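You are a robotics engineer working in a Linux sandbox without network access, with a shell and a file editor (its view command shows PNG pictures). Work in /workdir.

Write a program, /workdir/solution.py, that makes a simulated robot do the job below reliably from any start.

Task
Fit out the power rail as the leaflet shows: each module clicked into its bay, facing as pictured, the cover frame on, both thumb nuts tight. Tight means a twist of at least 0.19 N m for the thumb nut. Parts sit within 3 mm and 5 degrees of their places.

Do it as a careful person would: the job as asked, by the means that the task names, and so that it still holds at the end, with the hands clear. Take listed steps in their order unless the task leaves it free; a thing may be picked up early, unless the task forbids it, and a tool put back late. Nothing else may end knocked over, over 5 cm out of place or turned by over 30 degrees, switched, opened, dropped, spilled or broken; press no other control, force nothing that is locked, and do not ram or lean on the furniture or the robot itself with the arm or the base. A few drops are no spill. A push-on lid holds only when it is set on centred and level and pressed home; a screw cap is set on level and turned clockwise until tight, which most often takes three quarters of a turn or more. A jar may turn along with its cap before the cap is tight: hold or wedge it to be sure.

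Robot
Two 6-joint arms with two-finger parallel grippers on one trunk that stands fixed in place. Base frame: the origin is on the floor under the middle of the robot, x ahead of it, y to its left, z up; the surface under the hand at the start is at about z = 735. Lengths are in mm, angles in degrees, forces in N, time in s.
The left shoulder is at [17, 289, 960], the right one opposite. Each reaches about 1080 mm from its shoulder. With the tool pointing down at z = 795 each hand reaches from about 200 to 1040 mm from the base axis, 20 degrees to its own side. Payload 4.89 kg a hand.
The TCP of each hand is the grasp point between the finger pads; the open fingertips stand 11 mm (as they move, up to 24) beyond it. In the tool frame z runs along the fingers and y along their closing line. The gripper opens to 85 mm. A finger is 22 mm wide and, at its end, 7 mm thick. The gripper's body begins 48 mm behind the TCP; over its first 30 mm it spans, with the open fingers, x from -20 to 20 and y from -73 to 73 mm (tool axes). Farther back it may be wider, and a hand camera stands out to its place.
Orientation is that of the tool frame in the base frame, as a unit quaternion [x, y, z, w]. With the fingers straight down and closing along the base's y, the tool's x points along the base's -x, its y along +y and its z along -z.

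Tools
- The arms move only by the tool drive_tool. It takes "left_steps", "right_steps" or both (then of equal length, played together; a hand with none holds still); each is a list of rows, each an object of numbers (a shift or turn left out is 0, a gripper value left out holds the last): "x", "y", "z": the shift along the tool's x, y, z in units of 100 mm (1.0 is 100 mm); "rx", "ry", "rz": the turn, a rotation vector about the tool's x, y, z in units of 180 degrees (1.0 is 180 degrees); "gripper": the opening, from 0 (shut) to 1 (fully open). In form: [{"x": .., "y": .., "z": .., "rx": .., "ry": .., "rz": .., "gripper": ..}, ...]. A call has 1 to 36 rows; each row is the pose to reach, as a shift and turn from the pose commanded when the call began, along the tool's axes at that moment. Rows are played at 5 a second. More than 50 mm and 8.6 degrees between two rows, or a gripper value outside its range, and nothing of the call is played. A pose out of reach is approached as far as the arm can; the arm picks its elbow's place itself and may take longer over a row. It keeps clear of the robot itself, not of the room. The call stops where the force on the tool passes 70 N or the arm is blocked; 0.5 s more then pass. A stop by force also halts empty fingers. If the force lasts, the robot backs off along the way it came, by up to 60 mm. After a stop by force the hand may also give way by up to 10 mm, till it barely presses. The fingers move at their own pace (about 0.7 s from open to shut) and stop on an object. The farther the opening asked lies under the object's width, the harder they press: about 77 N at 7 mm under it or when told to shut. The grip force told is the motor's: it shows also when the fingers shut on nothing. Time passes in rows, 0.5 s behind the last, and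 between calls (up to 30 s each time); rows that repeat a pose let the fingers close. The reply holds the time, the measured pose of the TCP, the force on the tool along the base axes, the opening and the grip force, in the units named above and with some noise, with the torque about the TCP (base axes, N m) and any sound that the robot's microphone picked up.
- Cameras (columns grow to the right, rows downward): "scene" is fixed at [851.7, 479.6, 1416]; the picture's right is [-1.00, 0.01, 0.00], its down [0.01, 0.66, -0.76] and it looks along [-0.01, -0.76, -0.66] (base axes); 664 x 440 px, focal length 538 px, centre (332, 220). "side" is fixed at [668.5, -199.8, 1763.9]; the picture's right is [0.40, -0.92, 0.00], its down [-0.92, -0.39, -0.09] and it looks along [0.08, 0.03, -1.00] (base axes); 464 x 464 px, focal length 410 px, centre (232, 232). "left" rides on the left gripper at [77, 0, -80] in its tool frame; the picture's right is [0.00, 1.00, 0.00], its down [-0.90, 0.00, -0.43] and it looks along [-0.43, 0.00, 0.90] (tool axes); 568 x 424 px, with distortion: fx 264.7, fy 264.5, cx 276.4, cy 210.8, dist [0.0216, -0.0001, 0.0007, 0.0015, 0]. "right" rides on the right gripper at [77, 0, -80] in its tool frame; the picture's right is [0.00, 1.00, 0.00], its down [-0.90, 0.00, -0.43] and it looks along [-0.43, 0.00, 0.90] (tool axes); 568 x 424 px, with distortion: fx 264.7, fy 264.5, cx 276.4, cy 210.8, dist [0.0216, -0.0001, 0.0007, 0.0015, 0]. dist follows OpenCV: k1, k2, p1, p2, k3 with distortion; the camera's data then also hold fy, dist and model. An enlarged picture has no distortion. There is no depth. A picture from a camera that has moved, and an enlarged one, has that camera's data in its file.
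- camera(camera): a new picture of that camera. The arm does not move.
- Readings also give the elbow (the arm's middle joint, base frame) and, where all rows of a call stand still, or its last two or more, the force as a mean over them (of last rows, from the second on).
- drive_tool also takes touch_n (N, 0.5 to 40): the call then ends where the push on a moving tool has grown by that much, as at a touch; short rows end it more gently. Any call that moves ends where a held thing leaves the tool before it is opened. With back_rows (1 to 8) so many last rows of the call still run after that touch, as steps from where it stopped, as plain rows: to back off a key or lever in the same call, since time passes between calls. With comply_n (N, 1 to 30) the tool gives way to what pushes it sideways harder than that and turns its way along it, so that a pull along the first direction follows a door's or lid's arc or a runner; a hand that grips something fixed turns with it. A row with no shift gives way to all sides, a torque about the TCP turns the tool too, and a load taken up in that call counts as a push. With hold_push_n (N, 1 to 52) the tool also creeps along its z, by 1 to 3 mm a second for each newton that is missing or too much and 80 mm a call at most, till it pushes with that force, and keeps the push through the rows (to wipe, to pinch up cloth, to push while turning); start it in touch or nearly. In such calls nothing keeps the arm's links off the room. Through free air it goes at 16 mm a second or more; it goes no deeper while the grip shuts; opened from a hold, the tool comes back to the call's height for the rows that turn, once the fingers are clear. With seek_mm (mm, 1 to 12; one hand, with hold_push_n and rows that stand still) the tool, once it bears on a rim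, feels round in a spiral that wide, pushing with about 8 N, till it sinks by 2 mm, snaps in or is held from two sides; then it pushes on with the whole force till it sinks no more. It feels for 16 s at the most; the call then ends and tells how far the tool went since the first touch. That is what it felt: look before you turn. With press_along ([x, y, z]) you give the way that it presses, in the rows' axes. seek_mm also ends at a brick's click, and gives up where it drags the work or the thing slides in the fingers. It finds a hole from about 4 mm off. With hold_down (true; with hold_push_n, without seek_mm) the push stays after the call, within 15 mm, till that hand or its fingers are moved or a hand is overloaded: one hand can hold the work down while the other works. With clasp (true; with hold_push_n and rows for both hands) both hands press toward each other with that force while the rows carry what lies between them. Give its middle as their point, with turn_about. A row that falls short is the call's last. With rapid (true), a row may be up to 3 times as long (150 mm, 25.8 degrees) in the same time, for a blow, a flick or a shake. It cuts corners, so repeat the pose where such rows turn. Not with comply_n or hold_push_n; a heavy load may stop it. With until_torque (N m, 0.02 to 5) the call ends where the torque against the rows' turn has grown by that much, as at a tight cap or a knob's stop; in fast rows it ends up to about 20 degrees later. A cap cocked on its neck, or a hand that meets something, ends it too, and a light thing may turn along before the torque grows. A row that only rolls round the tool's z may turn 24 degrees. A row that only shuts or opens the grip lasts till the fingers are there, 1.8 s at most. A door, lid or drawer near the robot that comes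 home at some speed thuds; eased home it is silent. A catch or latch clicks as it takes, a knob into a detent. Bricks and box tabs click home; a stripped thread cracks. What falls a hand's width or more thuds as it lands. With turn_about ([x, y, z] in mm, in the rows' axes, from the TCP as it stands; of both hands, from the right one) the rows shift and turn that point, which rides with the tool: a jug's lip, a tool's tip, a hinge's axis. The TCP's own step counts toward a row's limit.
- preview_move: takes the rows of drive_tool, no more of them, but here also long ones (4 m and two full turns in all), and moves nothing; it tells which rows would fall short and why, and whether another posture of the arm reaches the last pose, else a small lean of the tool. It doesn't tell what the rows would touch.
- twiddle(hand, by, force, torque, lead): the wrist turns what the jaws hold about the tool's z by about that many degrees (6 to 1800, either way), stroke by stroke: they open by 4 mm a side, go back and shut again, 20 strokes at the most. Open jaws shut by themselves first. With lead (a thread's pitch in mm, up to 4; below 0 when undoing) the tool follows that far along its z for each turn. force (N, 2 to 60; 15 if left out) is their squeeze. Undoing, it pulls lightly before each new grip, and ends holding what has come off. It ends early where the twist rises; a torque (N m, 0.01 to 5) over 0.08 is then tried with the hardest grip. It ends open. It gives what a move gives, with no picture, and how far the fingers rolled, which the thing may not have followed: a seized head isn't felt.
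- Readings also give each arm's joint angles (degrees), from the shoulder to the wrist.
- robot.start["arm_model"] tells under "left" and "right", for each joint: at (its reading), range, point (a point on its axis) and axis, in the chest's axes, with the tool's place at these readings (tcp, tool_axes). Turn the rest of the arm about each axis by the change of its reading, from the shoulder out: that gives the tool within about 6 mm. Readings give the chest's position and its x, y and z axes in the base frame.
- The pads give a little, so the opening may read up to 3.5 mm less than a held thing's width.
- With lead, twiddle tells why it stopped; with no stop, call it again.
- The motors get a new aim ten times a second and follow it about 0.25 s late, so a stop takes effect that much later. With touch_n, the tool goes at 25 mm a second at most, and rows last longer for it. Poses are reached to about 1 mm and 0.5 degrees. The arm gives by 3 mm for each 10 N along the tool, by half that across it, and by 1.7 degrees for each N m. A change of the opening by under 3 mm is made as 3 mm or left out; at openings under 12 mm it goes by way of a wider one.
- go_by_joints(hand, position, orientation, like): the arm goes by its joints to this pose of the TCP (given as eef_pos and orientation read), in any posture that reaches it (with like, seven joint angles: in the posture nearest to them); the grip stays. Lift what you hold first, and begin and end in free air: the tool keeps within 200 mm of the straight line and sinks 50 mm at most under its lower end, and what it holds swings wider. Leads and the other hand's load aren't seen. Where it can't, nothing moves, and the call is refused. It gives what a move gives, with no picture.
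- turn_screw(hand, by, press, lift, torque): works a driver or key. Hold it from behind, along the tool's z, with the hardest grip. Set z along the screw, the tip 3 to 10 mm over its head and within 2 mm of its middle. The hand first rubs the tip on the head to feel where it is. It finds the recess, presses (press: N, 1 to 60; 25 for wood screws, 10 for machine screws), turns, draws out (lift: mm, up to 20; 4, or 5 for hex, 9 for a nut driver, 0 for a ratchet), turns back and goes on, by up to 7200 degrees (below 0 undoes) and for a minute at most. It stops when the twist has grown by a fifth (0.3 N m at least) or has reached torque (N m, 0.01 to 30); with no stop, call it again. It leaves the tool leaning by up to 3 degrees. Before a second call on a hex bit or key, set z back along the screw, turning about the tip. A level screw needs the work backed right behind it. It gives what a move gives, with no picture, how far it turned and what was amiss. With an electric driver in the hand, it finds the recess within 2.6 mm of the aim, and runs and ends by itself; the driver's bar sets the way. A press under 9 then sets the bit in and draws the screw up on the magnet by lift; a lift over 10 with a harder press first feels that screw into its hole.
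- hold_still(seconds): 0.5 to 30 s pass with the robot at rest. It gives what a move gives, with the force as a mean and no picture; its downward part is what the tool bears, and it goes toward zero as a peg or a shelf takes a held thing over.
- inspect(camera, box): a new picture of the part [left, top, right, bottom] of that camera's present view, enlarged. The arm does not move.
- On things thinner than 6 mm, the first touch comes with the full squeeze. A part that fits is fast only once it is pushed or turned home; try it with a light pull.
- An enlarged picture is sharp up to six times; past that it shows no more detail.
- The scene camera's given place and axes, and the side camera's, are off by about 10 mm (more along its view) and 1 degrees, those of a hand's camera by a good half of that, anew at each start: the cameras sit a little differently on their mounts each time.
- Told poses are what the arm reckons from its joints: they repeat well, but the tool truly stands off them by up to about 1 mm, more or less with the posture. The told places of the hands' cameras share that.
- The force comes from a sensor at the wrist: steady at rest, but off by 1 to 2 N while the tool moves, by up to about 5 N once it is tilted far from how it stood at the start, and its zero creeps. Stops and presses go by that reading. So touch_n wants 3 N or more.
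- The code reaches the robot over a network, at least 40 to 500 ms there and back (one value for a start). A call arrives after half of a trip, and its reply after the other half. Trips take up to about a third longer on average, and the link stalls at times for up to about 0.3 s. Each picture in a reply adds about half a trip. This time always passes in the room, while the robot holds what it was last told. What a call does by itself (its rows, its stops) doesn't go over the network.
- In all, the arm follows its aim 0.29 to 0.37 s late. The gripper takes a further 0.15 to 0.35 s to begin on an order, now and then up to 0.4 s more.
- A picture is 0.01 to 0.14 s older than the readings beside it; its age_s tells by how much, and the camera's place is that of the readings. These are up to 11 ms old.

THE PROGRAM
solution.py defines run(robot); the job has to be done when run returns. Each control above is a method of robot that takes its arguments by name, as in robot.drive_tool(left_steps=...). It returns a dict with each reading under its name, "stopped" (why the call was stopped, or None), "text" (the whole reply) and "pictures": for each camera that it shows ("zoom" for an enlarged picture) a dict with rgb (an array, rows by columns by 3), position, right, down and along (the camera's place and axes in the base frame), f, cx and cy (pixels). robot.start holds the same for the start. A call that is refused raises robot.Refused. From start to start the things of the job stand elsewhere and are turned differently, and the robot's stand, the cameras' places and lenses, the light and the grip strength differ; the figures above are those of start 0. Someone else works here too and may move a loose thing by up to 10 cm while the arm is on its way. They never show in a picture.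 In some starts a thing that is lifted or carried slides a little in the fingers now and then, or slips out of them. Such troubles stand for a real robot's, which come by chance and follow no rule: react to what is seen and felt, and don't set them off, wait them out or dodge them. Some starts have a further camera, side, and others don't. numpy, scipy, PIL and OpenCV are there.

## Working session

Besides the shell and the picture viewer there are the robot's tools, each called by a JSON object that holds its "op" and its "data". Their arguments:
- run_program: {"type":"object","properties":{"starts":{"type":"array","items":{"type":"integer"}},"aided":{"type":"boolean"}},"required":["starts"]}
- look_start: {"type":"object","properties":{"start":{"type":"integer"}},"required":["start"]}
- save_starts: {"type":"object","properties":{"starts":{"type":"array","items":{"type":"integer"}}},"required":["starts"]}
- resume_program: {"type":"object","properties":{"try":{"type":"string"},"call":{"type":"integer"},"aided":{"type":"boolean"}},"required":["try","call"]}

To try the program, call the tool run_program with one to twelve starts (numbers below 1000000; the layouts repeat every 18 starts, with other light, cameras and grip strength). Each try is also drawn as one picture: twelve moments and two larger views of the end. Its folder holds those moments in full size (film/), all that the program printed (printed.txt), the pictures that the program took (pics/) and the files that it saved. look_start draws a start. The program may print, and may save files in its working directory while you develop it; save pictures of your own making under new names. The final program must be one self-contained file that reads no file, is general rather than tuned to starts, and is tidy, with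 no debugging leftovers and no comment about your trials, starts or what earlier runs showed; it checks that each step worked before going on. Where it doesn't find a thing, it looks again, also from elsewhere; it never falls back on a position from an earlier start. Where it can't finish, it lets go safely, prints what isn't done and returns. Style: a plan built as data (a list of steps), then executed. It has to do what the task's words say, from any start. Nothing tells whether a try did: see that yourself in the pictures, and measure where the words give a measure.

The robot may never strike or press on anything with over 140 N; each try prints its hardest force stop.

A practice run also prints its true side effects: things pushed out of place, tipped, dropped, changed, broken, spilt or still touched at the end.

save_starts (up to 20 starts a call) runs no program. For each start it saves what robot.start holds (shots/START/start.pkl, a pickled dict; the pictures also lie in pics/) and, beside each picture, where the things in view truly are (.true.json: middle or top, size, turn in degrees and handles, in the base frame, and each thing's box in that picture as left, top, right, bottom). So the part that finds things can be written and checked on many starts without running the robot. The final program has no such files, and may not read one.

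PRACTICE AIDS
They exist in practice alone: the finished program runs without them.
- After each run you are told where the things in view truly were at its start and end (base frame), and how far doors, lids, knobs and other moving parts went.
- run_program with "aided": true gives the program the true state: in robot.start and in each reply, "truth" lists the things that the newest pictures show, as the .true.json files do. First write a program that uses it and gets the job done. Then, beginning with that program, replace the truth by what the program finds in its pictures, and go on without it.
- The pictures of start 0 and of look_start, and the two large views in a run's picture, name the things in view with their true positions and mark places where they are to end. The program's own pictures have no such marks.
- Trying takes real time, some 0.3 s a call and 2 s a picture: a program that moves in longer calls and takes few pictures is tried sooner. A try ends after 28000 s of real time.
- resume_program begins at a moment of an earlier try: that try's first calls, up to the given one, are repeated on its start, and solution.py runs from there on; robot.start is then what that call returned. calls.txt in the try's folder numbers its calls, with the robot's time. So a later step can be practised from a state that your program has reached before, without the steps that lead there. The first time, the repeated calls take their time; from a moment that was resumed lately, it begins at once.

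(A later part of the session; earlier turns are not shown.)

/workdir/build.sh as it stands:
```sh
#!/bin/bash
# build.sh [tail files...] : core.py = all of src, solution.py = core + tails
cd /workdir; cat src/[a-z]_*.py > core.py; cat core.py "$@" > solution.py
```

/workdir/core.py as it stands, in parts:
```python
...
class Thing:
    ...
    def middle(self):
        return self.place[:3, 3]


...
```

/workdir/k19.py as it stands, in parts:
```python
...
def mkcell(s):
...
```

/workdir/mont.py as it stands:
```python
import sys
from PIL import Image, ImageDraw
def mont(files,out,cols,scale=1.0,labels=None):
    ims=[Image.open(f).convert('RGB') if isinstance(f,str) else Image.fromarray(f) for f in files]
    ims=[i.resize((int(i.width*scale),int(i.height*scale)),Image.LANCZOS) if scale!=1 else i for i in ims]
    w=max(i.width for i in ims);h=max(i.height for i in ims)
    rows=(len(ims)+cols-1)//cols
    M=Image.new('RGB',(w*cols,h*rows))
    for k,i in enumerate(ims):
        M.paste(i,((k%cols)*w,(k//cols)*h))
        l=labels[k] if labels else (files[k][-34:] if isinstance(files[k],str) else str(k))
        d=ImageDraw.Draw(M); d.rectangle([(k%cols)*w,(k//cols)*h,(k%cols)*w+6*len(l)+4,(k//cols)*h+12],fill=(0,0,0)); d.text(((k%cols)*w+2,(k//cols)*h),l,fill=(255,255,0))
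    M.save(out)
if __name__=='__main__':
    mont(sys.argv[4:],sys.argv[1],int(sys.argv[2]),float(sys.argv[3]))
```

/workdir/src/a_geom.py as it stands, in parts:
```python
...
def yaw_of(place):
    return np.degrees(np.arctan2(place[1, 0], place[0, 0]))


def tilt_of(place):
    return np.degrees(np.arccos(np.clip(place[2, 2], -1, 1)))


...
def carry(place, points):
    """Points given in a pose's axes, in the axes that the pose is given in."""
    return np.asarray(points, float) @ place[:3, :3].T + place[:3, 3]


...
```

```bash
cd /workdir && cat src/c_vision.py src/f_find.py
```

```text
# ---------------------------------------------------------------- vision

def told_camera(picture):
    along = unit(np.asarray(picture["along"], float))
    return from_axes(unit(np.cross(picture["down"], along)), along, picture["position"])


class View:
    """A picture freed of lens distortion, with its camera and the parts of the hand that block it."""

    def __init__(self, picture, hand=None):
        self.hand = hand
        self.told = told_camera(picture)
        if hand:
            self.told[:3, 3] += hand.tool[:3, 3] - (self.told @ inv(hand.mount))[:3, 3]
        self.blinds = hand.tool @ grown(finger_boxes(hand.width), 0.5) if hand else ()
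        self.lens = np.array([[picture["f"], 0, picture["cx"] - 0.5],
                              [0, picture.get("fy", picture["f"]), picture["cy"] - 0.5], [0, 0, 1]])
        image, self.border = np.asarray(picture["rgb"], np.float32), 4
        if picture.get("dist") is not None:
            maps = cv2.initUndistortRectifyMap(self.lens, np.asarray(picture["dist"], float), None, self.lens,
                                               image.shape[1::-1], cv2.CV_32FC1)
            image = cv2.remap(image, *maps, cv2.INTER_CUBIC, borderMode=cv2.BORDER_REPLICATE)
            self.border += max(0, -maps[0].min())
        self.image = cv2.GaussianBlur(image, (0, 0), 0.7)
        self.noise = 0.5 + float(np.percentile(norm(self.image[:, 2:] - self.image[:, :-2], axis=2), 35))

    @property
    def camera(self):
        return self.told @ self.hand.mount_error if self.hand else self.told

    def project(self, points):
        rays = carry(inv(self.camera), points) @ self.lens.T
        return rays[..., :2] / np.maximum(rays[..., 2:], 1e-3)

    def sees(self, points, boxes=()):
        pixels = self.project(points)
        seen = ((pixels > self.border) & (pixels < np.array(self.image.shape[1::-1]) - 1 - self.border)).all(1)
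        boxes = np.array([*self.blinds, *boxes])
        if len(boxes) and seen.any():
            seen[seen] = ~hidden(points[seen], self.camera[:3, 3], boxes)
        return seen

    def sample(self, pixels):
        return cv2.remap(self.image, np.float32(np.atleast_3d(pixels.T).T), None, cv2.INTER_LINEAR,
                         borderMode=cv2.BORDER_REPLICATE)

    def colours(self, points):
        return self.sample(self.project(points)).reshape(-1, 3)

    def facing(self, edges, boxes):
        """Those of the edge points that should show in this picture."""
        sight = unit(self.camera[:3, 3] - edges[:, 0])
        front = np.einsum("nkj,nj->nk", edges[:, 2:4], sight)
        shows = (front.max(1) > 0) & ((front.min(1) <= 0) | (edges[:, 4, 0] == 0))
        across = unit(np.cross(sight, edges[:, 1]))
        outward = np.sign(np.einsum("nkj,nj->n", edges[:, 2:4], across))
        edges = edges.copy()
        edges[:, 0] += across * (outward * edges[:, 4, 1])[:, None]
        edges = edges[shows & (abs((sight * edges[:, 1]).sum(1)) < 0.95)]
        return edges[self.sees(edges[:, 0], boxes)]

    def find_edges(self, edges, reach):
        """For each edge point: the way across it, how far along that the picture has it, and a pixel's size."""
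        rays = edges[:, 0] - self.camera[:3, 3]
        across = unit(np.cross(rays, edges[:, 1]))
        pixel = norm(rays, axis=1) / self.lens[0, 0]
        middle = self.project(edges[:, 0])
        step = self.project(edges[:, 0] + across * pixel[:, None]) - middle
        along = unit(self.project(edges[:, 0] + edges[:, 1]) - middle)
        width = max(2.0, reach / np.median(pixel))
        offsets = np.arange(-int(2 * width) - 3, int(2 * width) + 4) / 2
        line = middle[:, None] + offsets[:, None] * step[:, None]
        before, here, after = (self.sample(line + side * along[:, None]) for side in (-1.5, 0, 1.5))
        profile = (before + here + after) / 3
        rise = profile[:, 4:] - profile[:, :-4]
        slope = norm(rise, axis=2) * (rise.sum(2) * edges[:, 4, 2:] <= 0)
        askew = norm(after - before, axis=2)[:, 3:-3]
        left, peak, right = slope[:, :-2], slope[:, 1:-1], slope[:, 2:]
        valid = (peak >= left) & (peak > right) & (peak > 2 * self.noise) & (peak > askew)
        merit = valid * np.sqrt(peak) * np.exp(-(offsets[3:-3] / width) ** 2)
        best = np.arange(len(edges)), merit.argmax(1)
        nudge = (right - left)[best] / (4 * (2 * peak - left - right)[best] + 1e-6)
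        return across, np.where(valid[best], (offsets[3:-3][best[1]] + nudge) * pixel, np.nan), pixel

    def flatten(self, grid, boxes):
        """The picture laid on a level grid, and which of its cells are in sight."""
        coarse = grid[::4, ::4]
        seen = self.sees(coarse.reshape(-1, 3), boxes).reshape(coarse.shape[:2]).astype(np.uint8)
        seen = cv2.resize(cv2.erode(seen, np.ones((3, 3))), grid.shape[1::-1], interpolation=cv2.INTER_NEAREST)
        return cv2.GaussianBlur(self.sample(self.project(grid)), (0, 0), 0.7), seen

    def edge_field(self, grid, boxes):
        """Direction and strength of the picture's edges on a level grid, as doubled-angle complex numbers."""
        flat, seen = self.flatten(grid, boxes)
        slope = cv2.Sobel(flat, cv2.CV_32F, 1, 0, scale=0.25) + 1j * cv2.Sobel(flat, cv2.CV_32F, 0, 1, scale=0.25)
        field = (slope * slope).sum(2)
        return seen * field / (abs(field) + (3 * self.noise) ** 2)


def level_grid(origin, area, step, margin=0):
    xs, ys = (np.arange(low - margin * step, high + margin * step, step) for low, high in area)
    return carry(origin, np.stack([*np.meshgrid(xs, ys), np.zeros((len(ys), len(xs)))], axis=2))


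def peaks(scores):
    """The cells of the highest local maxima, the best first."""
    cells = map(tuple, np.argwhere(scores == cv2.dilate(scores, np.ones((9, 9)))))
    return sorted(cells, key=lambda cell: -scores[cell])[:20]


def scan(views, outline, origin, area, step, yaws, others=(), blur=0.7):
    """Level poses at the origin's height where the views show the outline, as (score, pose), the best first."""
    margin = int(norm(outline[:, 0, :2], axis=1).max() / step) + 2
    inner = (slice(margin, -margin),) * 2
    grid = level_grid(origin, area, step, margin)
    field = sum(view.edge_field(grid, others) for view in views) / len(views)
    parts = [cv2.GaussianBlur(np.float32(part), (0, 0), blur) for part in (field.real, field.imag)]
    scores = []
    for yaw in yaws:
        turned = placed(pose(rz=yaw), outline)
        cells = tuple(np.rint(turned[:, 0, 1::-1] / step).astype(int).T + margin)
        kernel = np.zeros((2 * margin + 1,) * 2, complex)
        np.add.at(kernel, cells, -(turned[:, 1, 0] + 1j * turned[:, 1, 1]) ** 2 / len(outline))
        scores.append(sum(cv2.filter2D(p, -1, np.float32(k)) for p, k in zip(parts, (kernel.real, kernel.imag)))[inner])
    best, which = np.max(scores, axis=0), np.argmax(scores, axis=0)
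    return [(best[cell], pose(*grid[inner][cell], rz=yaw_of(origin) + yaws[which[cell]])) for cell in peaks(best)]


def yellowness(colours):
    warm = colours[..., :2].min(-1)
    return (warm - colours[..., 2]) / (warm + 12)


def brass_spots(view, origin, area, others):
    """Places at the origin's height where a nut-sized patch is more yellow than all round it, as (score, pose)."""
    grid = level_grid(origin, area, 2.0)
    flat, seen = view.flatten(grid, others)
    middle = cv2.GaussianBlur(yellowness(flat), (0, 0), 2.5)
    scores = seen * (middle - cv2.morphologyEx(middle, cv2.MORPH_OPEN, np.ones((19, 19))))
    return [(scores[cell], pose(*grid[cell])) for cell in peaks(scores)]


def fit(views, shape, place, slack, reach, others=(), joint=None, hand=None):
    """Move a model's pose till its edges lie on those of the pictures; gives the pose and the share that match.

    `slack` is how far it may be off along and about the axes of the pose `joint`, or else along the base's axes and
    about its middle.  With a hand, the mount of that hand's camera is corrected too."""
    slack = np.array([*slack, *([4, 4, 4, 0.6, 0.6, 0.6] if hand else [])], float)
    gone = np.zeros(len(slack))
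    share = 0.0
    for width in np.geomspace(reach, 1.0, 3 + int(reach / 1.5)).tolist() + [1.0]:
        pivot = pose(*place[:3, 3]) if joint is None else joint
        boxes = [*others, *(place @ grown(shape.solids, -0.8))]
        rows, misses, sizes = [], [], []
        for view in views:
            shown = view.facing(placed(place, shape.edges), boxes)
            if len(shown):
                across, miss, pixel = view.find_edges(shown, width)
                row = levers(pivot, shown[:, 0], across)
                if hand:
                    row = np.hstack([row, -levers(view.camera, shown[:, 0], across) * (view.hand is hand)])
                rows.append(row), misses.append(miss), sizes.append(pixel)
        if sum(map(len, rows)) < 12:
            return place, 0.0
        rows, misses, sizes = map(np.concatenate, (rows, misses, sizes))
        found = ~np.isnan(misses)
        spread = np.hypot(sizes, 0.5)
        share = np.mean(found & (abs(np.nan_to_num(misses)) < spread))
        rows, misses, spread = rows[found], misses[found], spread[found]
        change = np.zeros(len(slack))
        for _ in range(6):
            weight = 1 / (spread ** 2 * (1 + ((misses - rows @ change) / (0.4 * np.maximum(spread, width))) ** 2) ** 2)
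            normal = (rows.T * weight) @ rows + np.diag(slack ** -2)
            change = np.linalg.solve(normal, (rows.T * weight) @ misses - gone / slack ** 2)
        gone += change
        place = pivot @ pose(*change[:6]) @ inv(pivot) @ place
        if hand:
            hand.mount_error = hand.mount_error @ pose(*change[6:])
    return place, share


def best_fit(views, shape, guesses, *how):
    """The best of the fits from several guesses; the first guess is given a little start."""
    fits = [fit(views, shape, guess, *how) for guess in guesses]
    return fits[np.argmax([share + 0.03 * (i == 0) for i, (_, share) in enumerate(fits)])]


def levers(pivot, points, ways):
    """How far the points move along their ways for each mm and degree that they move along and about a pose."""
    moments = np.radians(np.cross(points - pivot[:3, 3], ways))
    return np.hstack([ways @ pivot[:3, :3], moments @ pivot[:3, :3]])


# ---------------------------------------------------------------- finding the things

LEVEL = (10, 10, 0.3, 0.05, 0.05, 5)
FREE = (10, 10, 6, 10, 10, 10)
HUES = dict(red=0, yellow=50, green=125, blue=225)
PARTS = ("red", "white", "white", "blue", "yellow", "green", "frame", "nut", "nut")
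SURVEY = ((120, 630), (120, 460), (120, 290), (120, 130), (350, 130), (350, 290), (350, 460), (350, 630))


def find_desk(cell):
    hands = {hand.name: hand for hand in cell.hands}
    views = [View(picture, hands.get(name)) for name, picture in cell.link.robot.start["pictures"].items()]
    for turn in (40, -80, 40):
        best, second = scan(views, DESK.outline, pose(z=TABLE), ((200, 1100), (-1000, 600)), 10,
                            np.arange(-75, 75, 1.5), blur=1.1)[:2]
        if best[0] > max(0.2, second[0] / 0.9):
            cell.desk = shifted(best[1], -TABLE * UP)
            cell.main = min(cell.hands, key=lambda hand: norm((cell.at(330, 430) - hand.base)[:2]))
            return
        for hand in cell.hands:
            hand.straight(hand.tool @ pose(rz=turn))
            views.append(hand.look())
    raise Retry("the desk's edge and its wall are not in sight")


def spot_rail(view, around, area, yaws):
    """Where one picture has the bare rail, however far off its camera's place is."""
    found = [guess for lift in (-24, -12, 0, 12, 24)
             for guess in scan([view], RAIL.outline, shifted(around, (RAIL.top + lift) * UP), area, 2.5, yaws)[:2]]
    guesses = [shifted(top, -RAIL.top * UP) for _, top in sorted(found, key=lambda guess: -guess[0])[:3]]
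    place, _ = best_fit([view], RAIL, guesses, (10, 10, 10, 1, 1, 3), 5)
    return fit([view], RAIL, place, (10, 10, 10, 2, 2, 3), 3)


def find_rail(cell):
    for x, y in ((330, 430), (330, 300), (330, 560), (180, 430), (180, 250)):
        cell.aim(cell.main, cell.at(x, y), 340, yaw_of(cell.desk))
        place, share = spot_rail(cell.main.look(), shifted(cell.desk, (BOARD + 16) * UP),
                                 ((x - 170, x + 170), (y - 240, y + 240)), np.arange(0, 180, 2))
        if share > 0.8:
            cell.rail = Thing("rail", pose(*place[:2, 3], BOARD + 16, rz=yaw_of(place)))
            return
    raise Retry("the rail is not in sight")


def calibrate(cell, hand):
    """Find how the camera truly sits on the hand, from views of the rail from all sides; gives the views."""
    corners = np.column_stack([oblong(300, 80), [10] * 4])
    views, sightings = [], []

    def misses(unknown):
        truly = carry(pose(*unknown[6:8], BOARD + 16, rz=unknown[8]), corners)
        errors = [carry(view.told @ pose(*unknown[:6]), seen) - truly for view, seen in zip(views, sightings)]
        return np.r_[np.ravel(errors), unknown[:6] / (10, 10, 20, 1, 1, 1)]

    place, hand.mount_error = cell.rail.place, np.eye(4)
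    for heading, x in ((0, 0), (70, -60), (140, 60), (-70, 60), (-140, -60)):
        cell.aim(hand, carry(place, (x, 0, RAIL.top)), 230, yaw_of(cell.desk) + heading)
        view = hand.look()
        seen, share = spot_rail(view, place, ((-35, 35), (-35, 35)), np.arange(-3, 3.1))
        if share > 0.8:
            views.append(view)
            sightings.append(carry(inv(view.camera) @ seen, corners))
            solved = least_squares(misses, [0] * 6 + [*place[:2, 3], yaw_of(place)]).x
            hand.mount_error, place = pose(*solved[:6]), pose(*solved[6:8], BOARD + 16, rz=solved[8])
    place, share = fit(views, RAIL, place, LEVEL, 2.5, hand=hand)
    hand.calibrated = len(views) > 3 and share > 0.85
    if not hand.calibrated:
        raise Retry(f"the {hand.name} camera's views of the rail don't agree")
    if hand is cell.main:
        cell.rail.place = place
    return views


def face_rail(cell, views):
    """Turn the rail's pose so that its x runs away from the red mark."""
    def redness(place):
        mark = carry(place, RED_MARK)
        boxes = [*place @ grown(RAIL.solids, -0.8), *cell.screens(cell.rail)]
        colours = [np.median(view.colours(mark), axis=0) for view in views if view.sees(mark, boxes).all()
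                   and unit(mark[4] - view.camera[:3, 3]) @ place[:3, 1] > 0.2]
        return np.median([(red - green) / (red + green + 10) for red, green, _ in colours] or [0.28])

    plain, marked = sorted(either_way(cell.rail.place), key=redness)
    if redness(marked) - redness(plain) < 0.12:
        raise Retry("the rail's red mark is not in sight")
    cell.rail.place = marked


class Study:
    """Works out from some pictures how a part lies that is about at a place."""

    def __init__(self, cell, views, shape, guess, *without):
        self.mat, self.guess, self.others = cell.mat, guess, cell.screens(*without)
        self.views = [view for view in views if len(view.facing(placed(guess, shape.edges), self.others)) > 15]

    def fit(self, shape, guesses, slack=FREE, reach=6):
        return best_fit(self.views, shape, guesses, slack, reach, self.others)

    def lay(self, kind):
        """The pose, the share of the edges that match it, and whether it is plain which way the part faces."""
        if not self.views:
            return self.guess, 0.0, False
        if kind == "frame":
            return *self.rest(FRAME, self.guess, 2), True
        if kind == "nut":
            place, share = self.lay_nut()
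            return place, share * self.is_brass(place), True
        place, share, plain = self.lay_module(SHAPES[kind])
        return place, share * (self.colour(place) == kind), plain

    def rest(self, shape, place, doubt):
        """Lay a part flat on what is under it, if it is within some degrees of that and the pictures allow it."""
        flat = levelled(place)
        inside = -max(abs(carry(inv(self.mat.place), place[:3, 3])[:2]) - (170, 260))
        supports = [BOARD] * int(inside > -8) + [TABLE] * int(inside < 8)
        fits = [self.fit(shape, [shifted(flat, (support - lowest(flat @ shape.solids)) * UP)], LEVEL, 5)
                for support in supports]
        tilted = self.fit(shape, [place, *(rested for rested, _ in fits)], FREE, 3)
        flat = max(fits, key=lambda result: result[1])
        return flat if flat[1] > tilted[1] - 0.03 - doubt / 300 and apart(flat[0], tilted[0])[1] < doubt else tilted

    def lay_nut(self):
        """A nut may lie on its collar, on its head, on its rim or aslant.  Its y axis is left level."""
        stances = [pose(), pose(rx=180)]
        stances += [pose(rz=turn) @ pose(ry=tilt) for tilt in (50, 90) for turn in range(0, 360, 30)]
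        place, _ = self.fit(NUT, [self.guess, *(shifted(stance, self.guess[:3, 3]) for stance in stances)])
        axis = place[:3, 2]
        return self.rest(NUT, from_axes(unit(np.cross(np.cross(UP, axis) + 1e-9, axis)), axis, place[:3, 3]), 18)

    def lay_module(self, shape):
        """A module's print tells how it lies.  Where none shows, it is on the face that is least in sight."""
        def in_sight(face):
            return max(unit(view.camera[:3, 3] - face[:3, 3]) @ face[:3, 2] for view in self.views)

        faces = [self.guess @ turn for turn in
                 (pose(), pose(rx=90), pose(ry=90), pose(rx=180), pose(rx=-90), pose(ry=-90))]
        best = 0.0, None
        for face in sorted(faces, key=lambda face: -face[2, 2]):
            for turn in (0, 90, 180, 270) if in_sight(face) > 0.3 and best[0] < 1.05 else ():
                place, share = self.fit(shape, [face @ pose(rz=turn)])
                contrast = self.print_contrast(shape, place)
                if contrast > 0.15 and share > 0.55:
                    best = max(best, (share + 0.3 * min(contrast, 1), place), key=lambda result: result[0])
        if best[0]:
            return *self.rest(shape, best[1], 7), True
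        place, share = self.rest(BLOCK, self.fit(BLOCK, faces[:3])[0], 7)
        return min(place, place @ pose(rx=180), key=in_sight), share, False

    def print_contrast(self, shape, place):
        """How well a module's white stripe, or an outlet's dark earth pin, shows where the pose puts it."""
        y, inside, outside, shade = (-8.55, 1, 6.5, -1) if shape is OUTLET else (-17.8, 8, 17, 1)
        points = carry(place, [(x, y, 19) for x in (-inside, 0, inside, -outside, outside)] + [(0, -13.4, 19)])
        contrasts = []
        for view in self.views:
            if unit(view.camera[:3, 3] - points[0]) @ place[:3, 2] > 0.25 and view.sees(points, self.others).all():
                shades = shade * np.log(10 + view.colours(points).min(1).clip(0))
                contrasts.append(np.median(shades[:3]) - shades[3:].max())
        return np.mean(contrasts or [0.0])

    def colours(self, points, boxes):
        return np.concatenate([view.colours(points)[view.sees(points, [*boxes, *self.others])] for view in self.views])

    def colour(self, place):
        points = [np.roll((side * half, a, b), axis) for axis, half in enumerate((22, 22, 19))
                  for side in (-1, 1) for a in (-13, 13) for b in (-13, 13)]
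        colours = self.colours(carry(place, points), place @ grown(BLOCK.solids, -0.8))
        if not len(colours):
            return None
        hue, saturation, _ = cv2.cvtColor(colours[None].clip(1) / 255, cv2.COLOR_RGB2HSV)[0].T
        if np.percentile(saturation, 85) < 0.42:
            return "white"
        return max(HUES, key=lambda kind: saturation @ (abs((hue - HUES[kind] + 180) % 360 - 180) < 25))

    def is_brass(self, place):
        colours = self.colours(carry(place, np.column_stack([disc(7, sides=8), [2.5] * 8])), ())
        return len(colours) > 0 and np.percentile(yellowness(colours), 30) > 0.38


def spot(cell, views, shape, heights, yaws, others):
    """The best place for one of the large things, with its top at one of the heights."""
    best = np.eye(4), 0.0
    for height in heights:
        found = scan(views, shape.outline, shifted(cell.desk, height * UP), WORK_AREA, 2.5, yaws, others)
        guesses = [shifted(top, -shape.top * UP) for _, top in found[:5]]
        best = max(best, best_fit(views, shape, guesses, LEVEL, 5, others), key=lambda result: result[1])
        if best[1] > 0.8:
            break
    return best


def find_parts(cell, views):
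    """List the parts that lie loose on the desk; tells whether that is all of them."""
    wanted = Counter(PARTS) - Counter(thing.kind for thing, _ in cell.fitted)
    cell.loose = []

    def is_free(solids):
        return clearance(solids, np.array([*cell.screens(), *cell.desk @ FURNITURE[1:]])) > -7

    def note(kind, guess):
        if wanted[kind]:
            place, share, plain = Study(cell, views, SHAPES[kind], guess).lay(kind)
            if share > (0.55 if plain else 0.72) and is_free(place @ SHAPES[kind].solids):
                wanted[kind] -= 1
                cell.loose.append(Thing(kind, place))

    def guesses(kinds, heights, search):
        for height in heights:
            found = [guess for view in views if any(wanted[kind] for kind in kinds)
                     for guess in search(view, shifted(cell.desk, height * UP))]
            for score, guess in sorted(found, key=lambda guess: -guess[0])[:40]:
                if score > 0.28 and any(wanted[kind] for kind in kinds):
                    yield guess

    def squares(view, origin):
        return scan([view], BLOCK.outline, origin, WORK_AREA, 2, np.arange(0, 90, 7.5), cell.screens(), 0.9)

    def spots(view, origin):
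        return brass_spots(view, origin, WORK_AREA, cell.screens())

    if wanted["frame"]:
        heights = (BOARD + 14, TABLE + 14, BOARD + 30, BOARD + 46, BOARD + 60, BOARD + 72)
        note("frame", spot(cell, views, FRAME, heights, np.arange(0, 180, 1.5), cell.screens())[0])
    for top in guesses(("white", *HUES), (BOARD + 34, BOARD + 55, BOARD + 78), squares):
        study = Study(cell, views, BLOCK, shifted(top, -BLOCK.top * UP))
        if study.views and is_free(study.guess @ BLOCK.solids):
            place, share = study.fit(BLOCK, [study.guess])
            if share > 0.58:
                note(study.colour(place), place)
    for guess in guesses(("nut",), (BOARD + 5, BOARD + 35, BOARD + 55), spots):
        if is_free(guess @ grown(NUT.solids, 6)):
            note("nut", guess)
    return not +wanted


def survey(cell):
    """Look over the whole desk and find everything anew; looks again from elsewhere while parts are missing."""
    hand, views = cell.main, []
    cell.take_over(hand)
    for _ in range(2):
        heading = yaw_of(cell.desk) + next(cell.headings)
        for x, y in SURVEY:
            cell.aim(hand, cell.at(x, y), 300, heading, 18)
            views.append(hand.look())
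        shape = cell.assembly()
        place, share = fit(views, shape, cell.rail.place, LEVEL, 6)
        if share < 0.75:
            yaws = yaw_of(inv(cell.desk) @ place) + np.arange(-45, 45, 1.5)
            place, share = spot(cell, views, shape, (BOARD + 32, TABLE + 32), yaws, ())
        if share < 0.7:
            continue
        cell.rail.place, rail = place, place @ shape.solids
        cell.desk = fit(views, DESK, cell.desk, (20, 20, 0.01, 0.01, 0.01, 2), 20, rail)[0]
        cell.mat = Thing("mat", spot(cell, views, MAT, (BOARD,), np.arange(-12, 12.1), rail)[0])
        if find_parts(cell, views):
            break
    if share < 0.7:
        raise Retry("the rail is not in sight")
    return views


def examine(cell, thing):
    """Look closely at a loose part from two sides or more, and take its pose from that."""
    hand, views = cell.nearest(thing), []
    cell.take_over(hand)
    toward = math.degrees(math.atan2(*(thing.middle - hand.base)[1::-1]))
    for heading in (-60, 60, 180, 0):
        if thing.kind == "frame":
            cell.aim(hand, carry(thing.place, (110 * (-1) ** len(views), 0, 0)), 230, toward + heading)
            views.append(hand.look())
        else:
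            cell.aim(hand, thing.middle, 200, toward + heading, 30)
            views.append(hand.look(thing.middle))
        if len(views) > 1:
            place, share, plain = Study(cell, views, thing.shape, thing.place, thing).lay(thing.kind)
            if share < 0.55:
                raise Retry(f"the {thing.kind} part is no longer where it was")
            thing.place = place
            if plain and share > 0.75:
                return


def track(cell, view, thing):
    """Correct the pose of something on the desk by one picture."""
    shape, own = (cell.assembly(), cell.built()) if thing is cell.rail else (thing.shape, [thing])
    place, share = fit([view], shape, thing.place, (10, 10, 0.3, 0.3, 0.3, 5), 5, [*cell.screens(*own), *view.hand.load])
    if share < 0.6:
        raise Retry(f"the {thing.kind} part is no longer where it was")
    thing.place = place
```

```bash
cd /workdir && cat k19.py devv.py dev_log.py; ls runs | head -80
```

```text
# offline planning test with true poses
from devv import *
import sys
def mkcell(s):
    r=R(); r.start=pickle.load(open(f'shots/{s}/start.pkl','rb')); c=Cell(r); T=truths(s)
    c.desk=truedesk(s); c.main=min(c.hands,key=lambda h:norm((c.at(330,430)-h.base)[:2]))
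    for h in c.hands: h.calibrated=True
    t=[t for t in T if t['name']=='power rail'][0]; c.rail=Thing('rail',pose(*t['centre'][:2],759,rz=t['yaw']))
    c.mat=Thing('mat',c.desk@{9:pose(314,413,739,rz=2.7),13:pose(301,426,739,rz=-2.1),11:pose(324,432,739)}.get(s,pose(327,431,739)))
    for t in T:
        k=[k for k in('frame','nut','red s','white o','blue c','yellow n','green v') if k in t['name']]
        if k:
            P=tpose(t)
            if t['tilt']==90: P=pose(*t['centre'],rz=180)@pose(ry=90)
            elif t['tilt']:
                m=carry(inv(c.mat.place),t['centre'])[:2]; ax=np.argmax(abs(m)-(170,260)); out=c.mat.place[:3,ax]*np.sign(m[ax])
                P=pose(*t['centre'],*(np.cross(UP,out)*t['tilt']))@pose(rz=t['yaw'])
            c.loose.append(Thing(k[0].split()[0],P))
    return c
def desc(leg,th):
    if not leg.hand: return 'NONE'
    a=th.place@leg.grasp.pose; b=leg.goal@leg.grasp.pose
    return f"{leg.hand.name[0]}{leg.cost:.1f}/{180-tilt_of(a):.0f}/{180-tilt_of(b):.0f}"
def sim(c):
    out=[]
    def aside(th,keep=(),depth=0):
        leg=best_leg(c,th,free_places(c,th,keep))
        if not leg.hand: out.append(f'STUCK {th.kind}'); return False
        z=footprint(th.shape,leg.goal,20); crowd=in_the_way(c,z,th)
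        if crowd: return aside(crowd[0],[*keep,*z])
        out.append(f'({th.kind[:3]} {desc(leg,th)})'); th.place=leg.goal; return True
    home=c.rail.place; w=working_place(c); leg=best_leg(c,c.rail,[(0,w)])
    out.append(f"rail {(inv(c.desk)@w-inv(c.desk)@home)[:2,3].round()} {yaw_of(inv(home)@w):.0f} {desc(leg,c.rail)} w{leg.grasp.width if leg.hand else 0}")
    for th in in_the_way(c,swept(home,w),None): aside(th,swept(home,w))
    c.rail.place=w
    jobs=[(k,[pose(BAYS[i],0,15)]) for i,k in enumerate(PARTS[:6])]+[('frame',either_way(pose(z=23)))]+[('nut',[pose(x,0,38,rz=t) for t in range(0,360,30)]) for x in STUDS]
    for k,seats in jobs:
        th=min([t for t in c.loose if t.kind==k],key=lambda p:norm(p.middle-carry(w,seats[0][:3,3])))
        for tol in (5,7,7,9):
            leg=best_leg(c,th,[(0,w@s) for s in seats])
            if leg.cost<tol: out.append(f'{k[:3]} {desc(leg,th)}'); break
            if not aside(th): break
        else: out.append('FAIL '+k)
        count_as_fitted(c,th,inv(w)@leg.goal if leg.hand else seats[0])
    leg=best_leg(c,c.rail,[(12*sh,between(home,w,sh)) for sh in(0,.2,.4,.6)])
    out.append(f'back {desc(leg,c.rail)} {apart(leg.goal,home)[0] if leg.hand else -1:.0f}')
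    return out
if __name__=='__main__':
  for s in map(int,sys.argv[1:]):
    c=mkcell(s); t0=time.time(); o=sim(c); print(s,f'{time.time()-t0:.0f}s',' '.join(o),flush=True)
from core import *
import pickle,json,glob,time
from mont import mont
class R: Refused=Exception
def startviews(s):
    r=R(); r.start=pickle.load(open(f'shots/{s}/start.pkl','rb')); L=Link(r); H={n:Hand(n,L) for n in('left','right')}
    return {c:View(p,H.get(c)) for c,p in r.start['pictures'].items()},H
def draw(v,edges,boxes=(),scale=1,col=(255,0,255),im=None):
    if im is None: im=cv2.resize(np.clip(v.image,0,255).astype(np.uint8),None,fx=scale,fy=scale,interpolation=cv2.INTER_CUBIC)
    e=v.facing(edges,list(boxes))
    for u in v.project(e[:,0]): cv2.circle(im,tuple(np.rint(((u+.5)*scale-.5)*16).astype(int)),12,col,-1,cv2.LINE_AA,4)
    return im
def truths(s):
    T={}
    for f in sorted(glob.glob(f'shots/{s}/pics/*.true.json')):
        for t in json.load(open(f))['things']: T[(t['name'],tuple(t['centre']))]=t
    return list(T.values())
def load(run):
    d=pickle.load(open(f'runs/{run}/log.pkl','rb')); r=R(); r.start=d['start']; c=Cell(r); H={h.name:h for h in c.hands}
    out=[]
    for e in d['log']:
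        c.link.readings=e['readings']; p=dict(e['picture']); p['rgb']=cv2.imdecode(p['rgb'],1)
        v=View(p,H[e['hand']]); v.tag=e['tag']; v.truth=e['truth']; v.err=e['err']; v.tool=H[e['hand']].tool; out.append(v)
    c.desk=d.get('desk')
    return c,d,out
def truedesk(s):
    T=[t for t in truths(s%18) if t['name']=='red porch'][0]
    return pose(*T['centre'][:2],rz=T['yaw']+90)@pose(-197,-757)
RUN9=[0,2,3,4,5,9,10,12,13,14,15,16]
def loadc(s):
    c,d,V=load(f'009_start{s}'); res,rails=pickle.load(open('errs9.pkl','rb'))
    for h in c.hands: h.mount_error=res[s,h.name]; h.calibrated=True
    c.main=V[0].hand
    c.rail=Thing('rail',rails[s,c.main.name])
    return c,d,V
def rect(v,P,xr,yr,k=4):
    xs=np.arange(xr[0],xr[1],1/k); ys=np.arange(yr[1],yr[0],-1/k)
    g=carry(P,np.stack([*np.meshgrid(xs,ys),np.zeros((len(ys),len(xs)))],2))
    return np.clip(v.sample(v.project(g)),0,255).astype(np.uint8)
def tpose(t): return pose(*t['centre'],rz=t['yaw'])
def crop(v,P,edges,boxes,half=45,px=300):
    u=v.project(P[:3,3]); k=norm(v.camera[:3,3]-P[:3,3])/v.lens[0,0]; h=half/k; sc=px/(2*h)
    M=np.array([[sc,0,-(u[0]-h)*sc],[0,sc,-(u[1]-h)*sc]])
    im=cv2.warpAffine(np.clip(v.image,0,255).astype(np.uint8),M,(px,px),flags=cv2.INTER_CUBIC)
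    e=v.facing(placed(P,edges),list(boxes))
    for q in v.project(e[:,0])@M[:,:2].T+M[:,2]: cv2.circle(im,tuple(np.rint(q*16).astype(int)),16,(255,0,255),-1,cv2.LINE_AA,4)
    return im


# ---- development only
import pickle, time
LOG=[]
_view_init=View.__init__
def _vi(self,picture,hand=None):
    _view_init(self,picture,hand)
    if hand is not None:
        p=dict(picture); p['rgb']=cv2.imencode('.png',p['rgb'],[cv2.IMWRITE_PNG_COMPRESSION,1])[1]
        LOG.append(dict(picture=p,hand=hand.name,readings={k:v for k,v in hand.link.readings.items() if k not in('pictures','text','truth','arm_model')},err=hand.mount_error.copy(),truth=getattr(hand.link,'truth',None),tag=TAG[0]))
View.__init__=_vi
TAG=['']
_call=Link.call
def _c(self,control,**a):
    r=_call(self,control,**a)
    if r.get('pictures') and r.get('truth'): self.truth=r['truth']
    return r
Link.call=_c
def dump(robot,**k):
    pickle.dump(dict(start=robot.start,log=LOG,**k),open('log.pkl','wb'))
002_start4
003_start0
004_start0
005_start4
006_start1
006_start4
007_start4
009_start0
009_start10
009_start12
009_start13
009_start14
009_start15
009_start16
009_start2
009_start3
009_start4
009_start5
009_start9
```

View /workdir/start0/pics/000_scene.png

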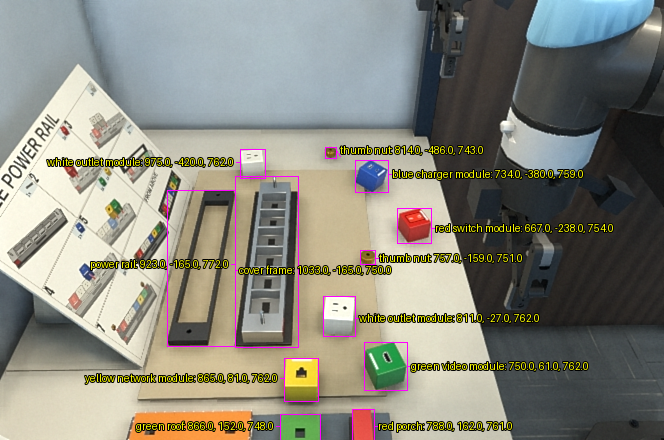

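View /workdir/start0/pics/000_side.png

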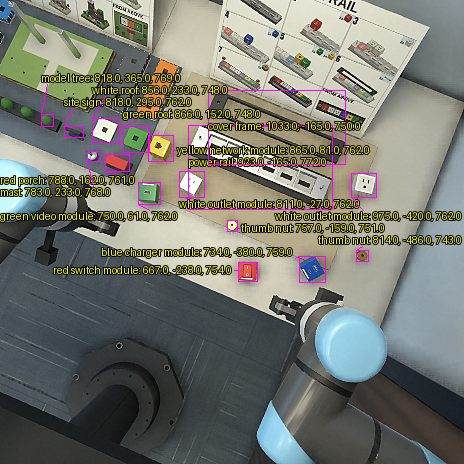

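```bash
cd /workdir && ./build.sh && (python3 k19.py 0 1 2 3 4 5 6 7 8 > /tmp/a.txt & python3 k19.py 9 10 11 12 13 14 15 16 17 > /tmp/b.txt; wait; cat /tmp/a.txt /tmp/b.txt)
```

```text
0 6s rail [-40. -15.] 12 r0.9/0/0 w58 red r0.7/0/0 (whi r0.8/0/0) whi r0.7/0/0 (whi r3.8/15/15) whi r4.7/15/15 blu r4.6/13/15 (yel l2.3/0/0) (yel r0.1/0/0) (yel r0.1/0/0) (yel r0.1/0/0) FAIL yellow gre r0.7/0/0 STUCK frame nut r0.2/0/0 nut r4.5/30/30 back r0.9/0/0 0
1 5s rail [-25. -15.] 9 r0.0/0/0 w58 (red r0.2/0/0) red r0.7/0/0 whi r2.0/0/0 (whi r3.3/19/30) whi r4.7/15/15 (blu r4.2/30/30) blu r0.7/0/0 yel r0.7/0/0 gre r1.3/13/0 (fra r7.9/15/15) fra r0.5/0/0 nut r0.2/0/0 nut r4.1/15/15 back r0.0/0/0 0
2 4s rail [-40. -15.] 12 r0.9/0/0 w58 red r0.7/0/0 (whi l2.2/0/0) whi r0.7/0/0 whi r4.7/15/15 (blu r6.1/45/45) blu r4.7/15/15 yel r1.2/11/0 gre r4.7/15/15 STUCK frame nut r0.2/0/0 nut r4.5/30/30 back r0.9/0/0 0
3 4s rail [-25. -15.] 9 r0.0/0/0 w58 red r0.7/0/0 whi r1.4/14/0 whi r0.7/0/0 (blu r2.0/18/15) blu r0.7/0/0 yel r0.7/0/0 gre r0.7/0/0 (fra r6.4/15/15) fra r0.5/0/0 nut r0.2/0/0 nut r4.5/30/30 back r0.0/0/0 0
4 5s rail [-10.   0.] 9 r0.0/0/0 w58 red r0.7/0/0 whi r0.7/0/0 (whi r3.8/30/30) whi r0.7/0/0 blu r0.7/0/0 yel r1.4/13/0 (gre r5.9/45/45) gre r0.7/0/0 (fra r7.1/15/15) fra r0.5/0/0 nut r0.2/0/0 nut r2.2/15/15 back r0.0/0/0 0
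5 8s rail [-85. -45.] 3 NONE w0 (red r3.5/30/30) (red r0.1/0/0) (red r0.1/0/0) (red r0.1/0/0) FAIL red STUCK white whi r1.6/0/0 STUCK blue (yel r0.1/0/0) (yel r0.1/0/0) (yel r0.1/0/0) (yel r0.1/0/0) FAIL yellow STUCK green (fra r8.0/30/30) fra r0.5/0/0 nut r0.4/0/0 nut r0.2/0/0 back r1.7/15/15 0
6 3s rail [-40. -15.] 12 r0.9/0/0 w58 red r0.7/0/0 whi r1.2/11/0 STUCK white blu r4.7/15/15 yel r0.7/0/0 gre r0.7/0/0 STUCK frame nut r2.2/15/15 nut r0.2/0/0 back r0.9/0/0 0
7 4s rail [-40. -15.] 12 r0.9/0/0 w58 red r0.7/0/0 (whi r8.9/45/45) whi r1.0/0/0 (whi r1.7/15/15) whi r4.7/15/15 blu r0.7/0/0 yel r0.7/0/0 gre r1.4/13/0 STUCK frame nut r0.2/0/0 nut r0.2/0/0 back r0.9/0/0 0
8 4s rail [-40. -15.] 12 r9.0/0/0 w3 red r0.7/0/0 (whi r7.3/45/45) whi r0.7/0/0 whi r0.7/0/0 STUCK blue yel r0.7/0/0 gre r1.1/0/0 STUCK frame nut r2.2/15/15 nut r0.2/0/0 back r0.9/0/0 0
9 5s rail [-25. -15.] 6 r0.0/0/0 w58 red r0.7/0/0 whi r0.7/0/0 (whi r2.8/15/15) whi r0.7/0/0 (blu r5.8/39/45) blu r4.7/15/15 yel r1.2/10/0 gre r0.7/0/0 (fra l13.3/45/45) fra r0.5/0/0 nut r2.2/15/15 nut r0.2/0/0 back r0.0/0/0 0
10 5s rail [-25. -15.] 9 r0.0/0/0 w58 (red r3.4/18/30) red r0.7/0/0 whi r1.5/15/0 whi r0.7/0/0 blu r0.7/0/0 yel r1.1/9/0 gre r0.7/0/0 (fra r8.0/15/15) fra r0.5/0/0 (nut r7.0/30/30) nut r0.2/0/0 nut r2.2/15/15 back r0.0/0/0 0
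11 3s rail [-20.   0.] 12 r0.0/0/0 w58 red r1.4/13/0 whi r0.8/0/0 whi r0.7/0/0 blu r4.7/15/15 yel r3.3/0/0 gre r0.7/0/0 STUCK frame nut r0.2/0/0 nut r2.1/0/0 back r0.0/0/0 0
12 5s rail [-40. -15.] 12 r0.9/0/0 w58 (red r3.7/17/30) red r0.7/0/0 whi r1.5/0/0 whi r0.7/0/0 (blu r2.1/15/15) (blu r0.1/0/0) (blu r0.1/0/0) (blu r0.1/0/0) FAIL blue yel r3.3/0/0 gre r0.7/0/0 STUCK frame nut r0.2/0/0 nut r4.5/30/30 back r0.9/0/0 0
13 4s rail [-25. -15.] 9 r0.0/0/0 w58 red r1.4/13/0 whi r1.3/12/0 whi r4.6/13/15 (blu r5.2/39/45) blu r4.7/15/15 yel r0.7/0/0 gre r0.7/0/0 (fra l13.7/45/45) fra r0.5/0/0 nut l3.7/15/15 nut r4.5/30/30 back r0.0/0/0 0
14 4s rail [-40. -15.] 12 r0.9/0/0 w58 (red r3.7/38/30) red r5.3/15/15 STUCK white whi r4.7/15/15 STUCK blue yel r1.5/15/0 gre r0.7/0/0 STUCK frame nut r3.7/15/15 nut r0.2/0/0 back r0.9/0/0 0
15 4s rail [0. 0.] -6 l0.0/0/0 w58 red l0.7/0/0 whi l0.9/0/0 (whi l5.9/30/30) whi l0.7/0/0 blu l0.7/0/0 yel l1.3/12/0 gre l0.7/0/0 fra l0.5/0/0 nut l0.2/0/0 nut l0.2/0/0 back l0.0/0/0 0
16 5s rail [-40. -15.] 12 r0.9/0/0 w58 (red r0.6/0/0) red r0.7/0/0 whi r4.7/15/15 whi r0.7/0/0 STUCK blue yel r0.7/0/0 (gre l9.5/45/45) gre r0.7/0/0 STUCK frame nut r0.2/0/0 (nut r4.1/0/0) (nut r4.1/0/0) (nut r4.1/0/0) (nut r4.1/0/0) FAIL nut back r0.9/0/0 0
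17 4s rail [-40. -15.] 12 r0.9/0/0 w58 red r0.7/0/0 (whi r4.6/30/30) whi r0.7/0/0 (whi r3.4/30/30) whi r4.7/15/15 (blu r5.7/30/30) blu r4.7/15/15 yel r0.7/0/0 gre r0.7/0/0 STUCK frame nut r2.2/15/15 nut r2.2/15/15 back r0.9/0/0 0
```

```bash
cd /workdir && cat > k20.py <<'E'
from k19 import *
for s in range(18):
    c=mkcell(s); D=inv(c.desk)
    print(s,f'desk {c.desk[:2,3].round()} {yaw_of(c.desk):.0f} rail {c.rail.middle[:2].round()} {yaw_of(c.rail.place):.0f} |',' '.join(f"{t.kind[:3]}{tuple(int(v) for v in carry(D,t.middle).round())}y{yaw_of(D@t.place):.0f}t{tilt_of(t.place):.0f}".replace(' ','') for t in c.loose))
E
python3 k20.py
```

```text
0 desk [ 591. -595.] 0 rail [ 923. -165.] -90 | fra(442,430,750)y-90t0 red(76,357,754)y-70t0 whi(220,568,762)y-96t0 whi(384,175,762)y-81t0 blu(143,215,759)y-124t12 yel(274,676,762)y-1t0 gre(159,656,762)y108t0 nut(166,436,751)y2t0 nut(223,109,743)y-24t0
1 desk [ 591. -645.] 0 rail [ 923. -215.] -90 | fra(442,430,750)y-90t0 red(225,573,762)y-90t0 whi(256,663,762)y-107t0 whi(178,153,759)y-164t12 blu(339,100,754)y-160t0 yel(226,446,762)y-25t0 gre(145,326,760)y143t13 nut(200,646,751)y87t0 nut(423,174,751)y131t0
2 desk [ 591. -595.] 0 rail [ 923. -165.] -90 | fra(442,430,750)y-90t0 red(179,433,762)y82t0 whi(252,663,762)y138t0 whi(331,192,762)y99t0 blu(292,78,754)y171t0 yel(137,517,758)y-169t11 gre(226,220,762)y33t0 nut(73,542,743)y-34t0 nut(386,99,743)y-159t0
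3 desk [ 591. -645.] 0 rail [ 923. -215.] -90 | fra(416,489,750)y90t0 red(235,479,762)y-17t0 whi(148,521,760)y-54t14 whi(91,337,754)y-39t0 blu(145,219,760)y166t14 yel(238,612,762)y83t0 gre(112,415,754)y-70t0 nut(180,629,751)y-160t0 nut(345,93,743)y168t0
4 desk [ 591. -695.] 0 rail [ 923. -265.] -90 | fra(442,430,750)y-90t0 red(240,442,762)y11t0 whi(205,665,762)y35t0 whi(337,133,754)y-127t0 blu(77,495,754)y-97t0 yel(146,459,760)y128t13 gre(399,665,762)y-29t0 nut(82,554,743)y72t0 nut(133,216,743)y-78t0
5 desk [ 591. -595.] 0 rail [ 920. -107.] 87 | fra(442,430,750)y-90t0 red(131,161,758)y-8t11 whi(207,673,762)y-1t0 whi(228,411,762)y-114t0 blu(231,340,762)y11t0 yel(110,461,754)y-162t0 gre(217,529,762)y-61t0 nut(57,639,743)y-135t0 nut(306,213,751)y165t0
6 desk [ 591. -595.] 0 rail [ 923. -165.] -90 | fra(442,430,750)y-90t0 red(196,349,762)y118t0 whi(132,608,758)y94t11 whi(358,157,760)y67t13 blu(286,190,762)y-47t0 yel(200,624,762)y-82t0 gre(193,432,762)y59t0 nut(280,671,751)y-95t0 nut(103,305,743)y74t0
7 desk [ 591. -595.] 0 rail [ 923. -165.] -90 | fra(442,430,750)y-90t0 red(120,384,754)y-149t0 whi(428,651,762)y-139t0 whi(229,190,762)y20t0 blu(197,486,762)y150t0 yel(125,597,754)y-66t0 gre(146,298,760)y142t13 nut(85,471,743)y-98t0 nut(212,262,751)y129t0
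8 desk [ 591. -595.] 0 rail [ 923. -165.] -90 | fra(449,328,750)y-92t0 red(222,400,762)y-36t0 whi(424,621,762)y38t0 whi(91,368,754)y-119t0 blu(397,90,754)y163t0 yel(174,552,762)y-177t0 gre(287,214,762)y-95t0 nut(264,661,751)y131t0 nut(118,501,743)y-136t0
9 desk [ 591. -595.] 0 rail [ 909. -182.] -87 | fra(428,419,750)y-87t0 red(181,477,762)y32t0 whi(200,581,762)y-156t0 whi(233,151,762)y179t0 blu(328,129,758)y-135t9 yel(116,563,759)y49t10 gre(209,366,762)y49t0 nut(259,658,751)y-124t0 nut(150,306,751)y23t0
10 desk [ 591. -645.] 0 rail [ 923. -215.] -90 | fra(425,257,750)y90t0 red(258,157,760)y110t13 whi(144,544,759)y95t15 whi(95,436,754)y-23t0 blu(108,319,754)y28t0 yel(130,666,758)y138t9 gre(203,639,762)y-76t0 nut(393,667,751)y135t0 nut(360,143,743)y117t0
11 desk [ 591. -645.] 0 rail [ 920. -214.] -90 | fra(439,431,750)y-90t0 red(140,480,759)y69t13 whi(190,670,762)y-156t0 whi(204,219,762)y-164t0 blu(280,189,762)y77t0 yel(214,550,762)y-90t0 gre(217,313,762)y-54t0 nut(87,566,743)y102t0 nut(375,207,751)y-1t0
12 desk [ 591. -595.] 0 rail [ 923. -165.] -90 | fra(436,383,750)y-92t0 red(247,151,758)y90t13 whi(62,550,754)y-100t0 whi(223,656,762)y-4t0 blu(167,178,762)y-162t0 yel(242,308,762)y97t0 gre(91,305,754)y41t0 nut(164,686,751)y-16t0 nut(370,106,743)y-49t0
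13 desk [ 591. -595.] 0 rail [ 896. -170.] -92 | fra(415,421,750)y-92t0 red(111,404,758)y-4t13 whi(115,650,758)y90t12 whi(111,201,760)y55t13 blu(194,143,758)y130t9 yel(204,619,762)y174t0 gre(97,549,754)y-101t0 nut(319,652,751)y-2t0 nut(272,147,743)y-129t0
14 desk [ 591. -595.] 0 rail [ 923. -165.] -90 | fra(442,430,750)y-90t0 red(139,177,759)y49t10 whi(430,657,762)y70t0 whi(283,201,762)y-97t0 blu(376,92,754)y-6t0 yel(144,471,759)y97t15 gre(103,392,754)y-33t0 nut(307,669,751)y-148t0 nut(225,224,751)y47t0
15 desk [909. -74.] 45 rail [840. 465.] -45 | fra(442,430,750)y-90t0 red(208,264,762)y-116t0 whi(271,671,762)y179t0 whi(329,106,754)y107t0 blu(87,206,754)y128t0 yel(133,495,758)y-167t12 gre(243,421,762)y164t0 nut(114,420,743)y-73t0 nut(104,310,743)y80t0
16 desk [ 591. -595.] 0 rail [ 923. -165.] -90 | fra(442,430,750)y-90t0 red(210,491,762)y69t0 whi(259,654,762)y179t0 whi(66,396,754)y-169t0 blu(408,107,754)y178t0 yel(93,549,754)y-98t0 gre(405,652,762)y-150t0 nut(195,641,751)y-22t0 nut(143,286,747)y180t90
17 desk [ 591. -595.] 0 rail [ 923. -165.] -90 | fra(451,327,750)y89t0 red(167,304,762)y47t0 whi(348,657,762)y-37t0 whi(189,132,754)y29t0 blu(340,95,754)y-17t0 yel(201,650,762)y11t0 gre(169,485,762)y125t0 nut(290,638,751)y-80t0 nut(160,194,751)y-174t0
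```

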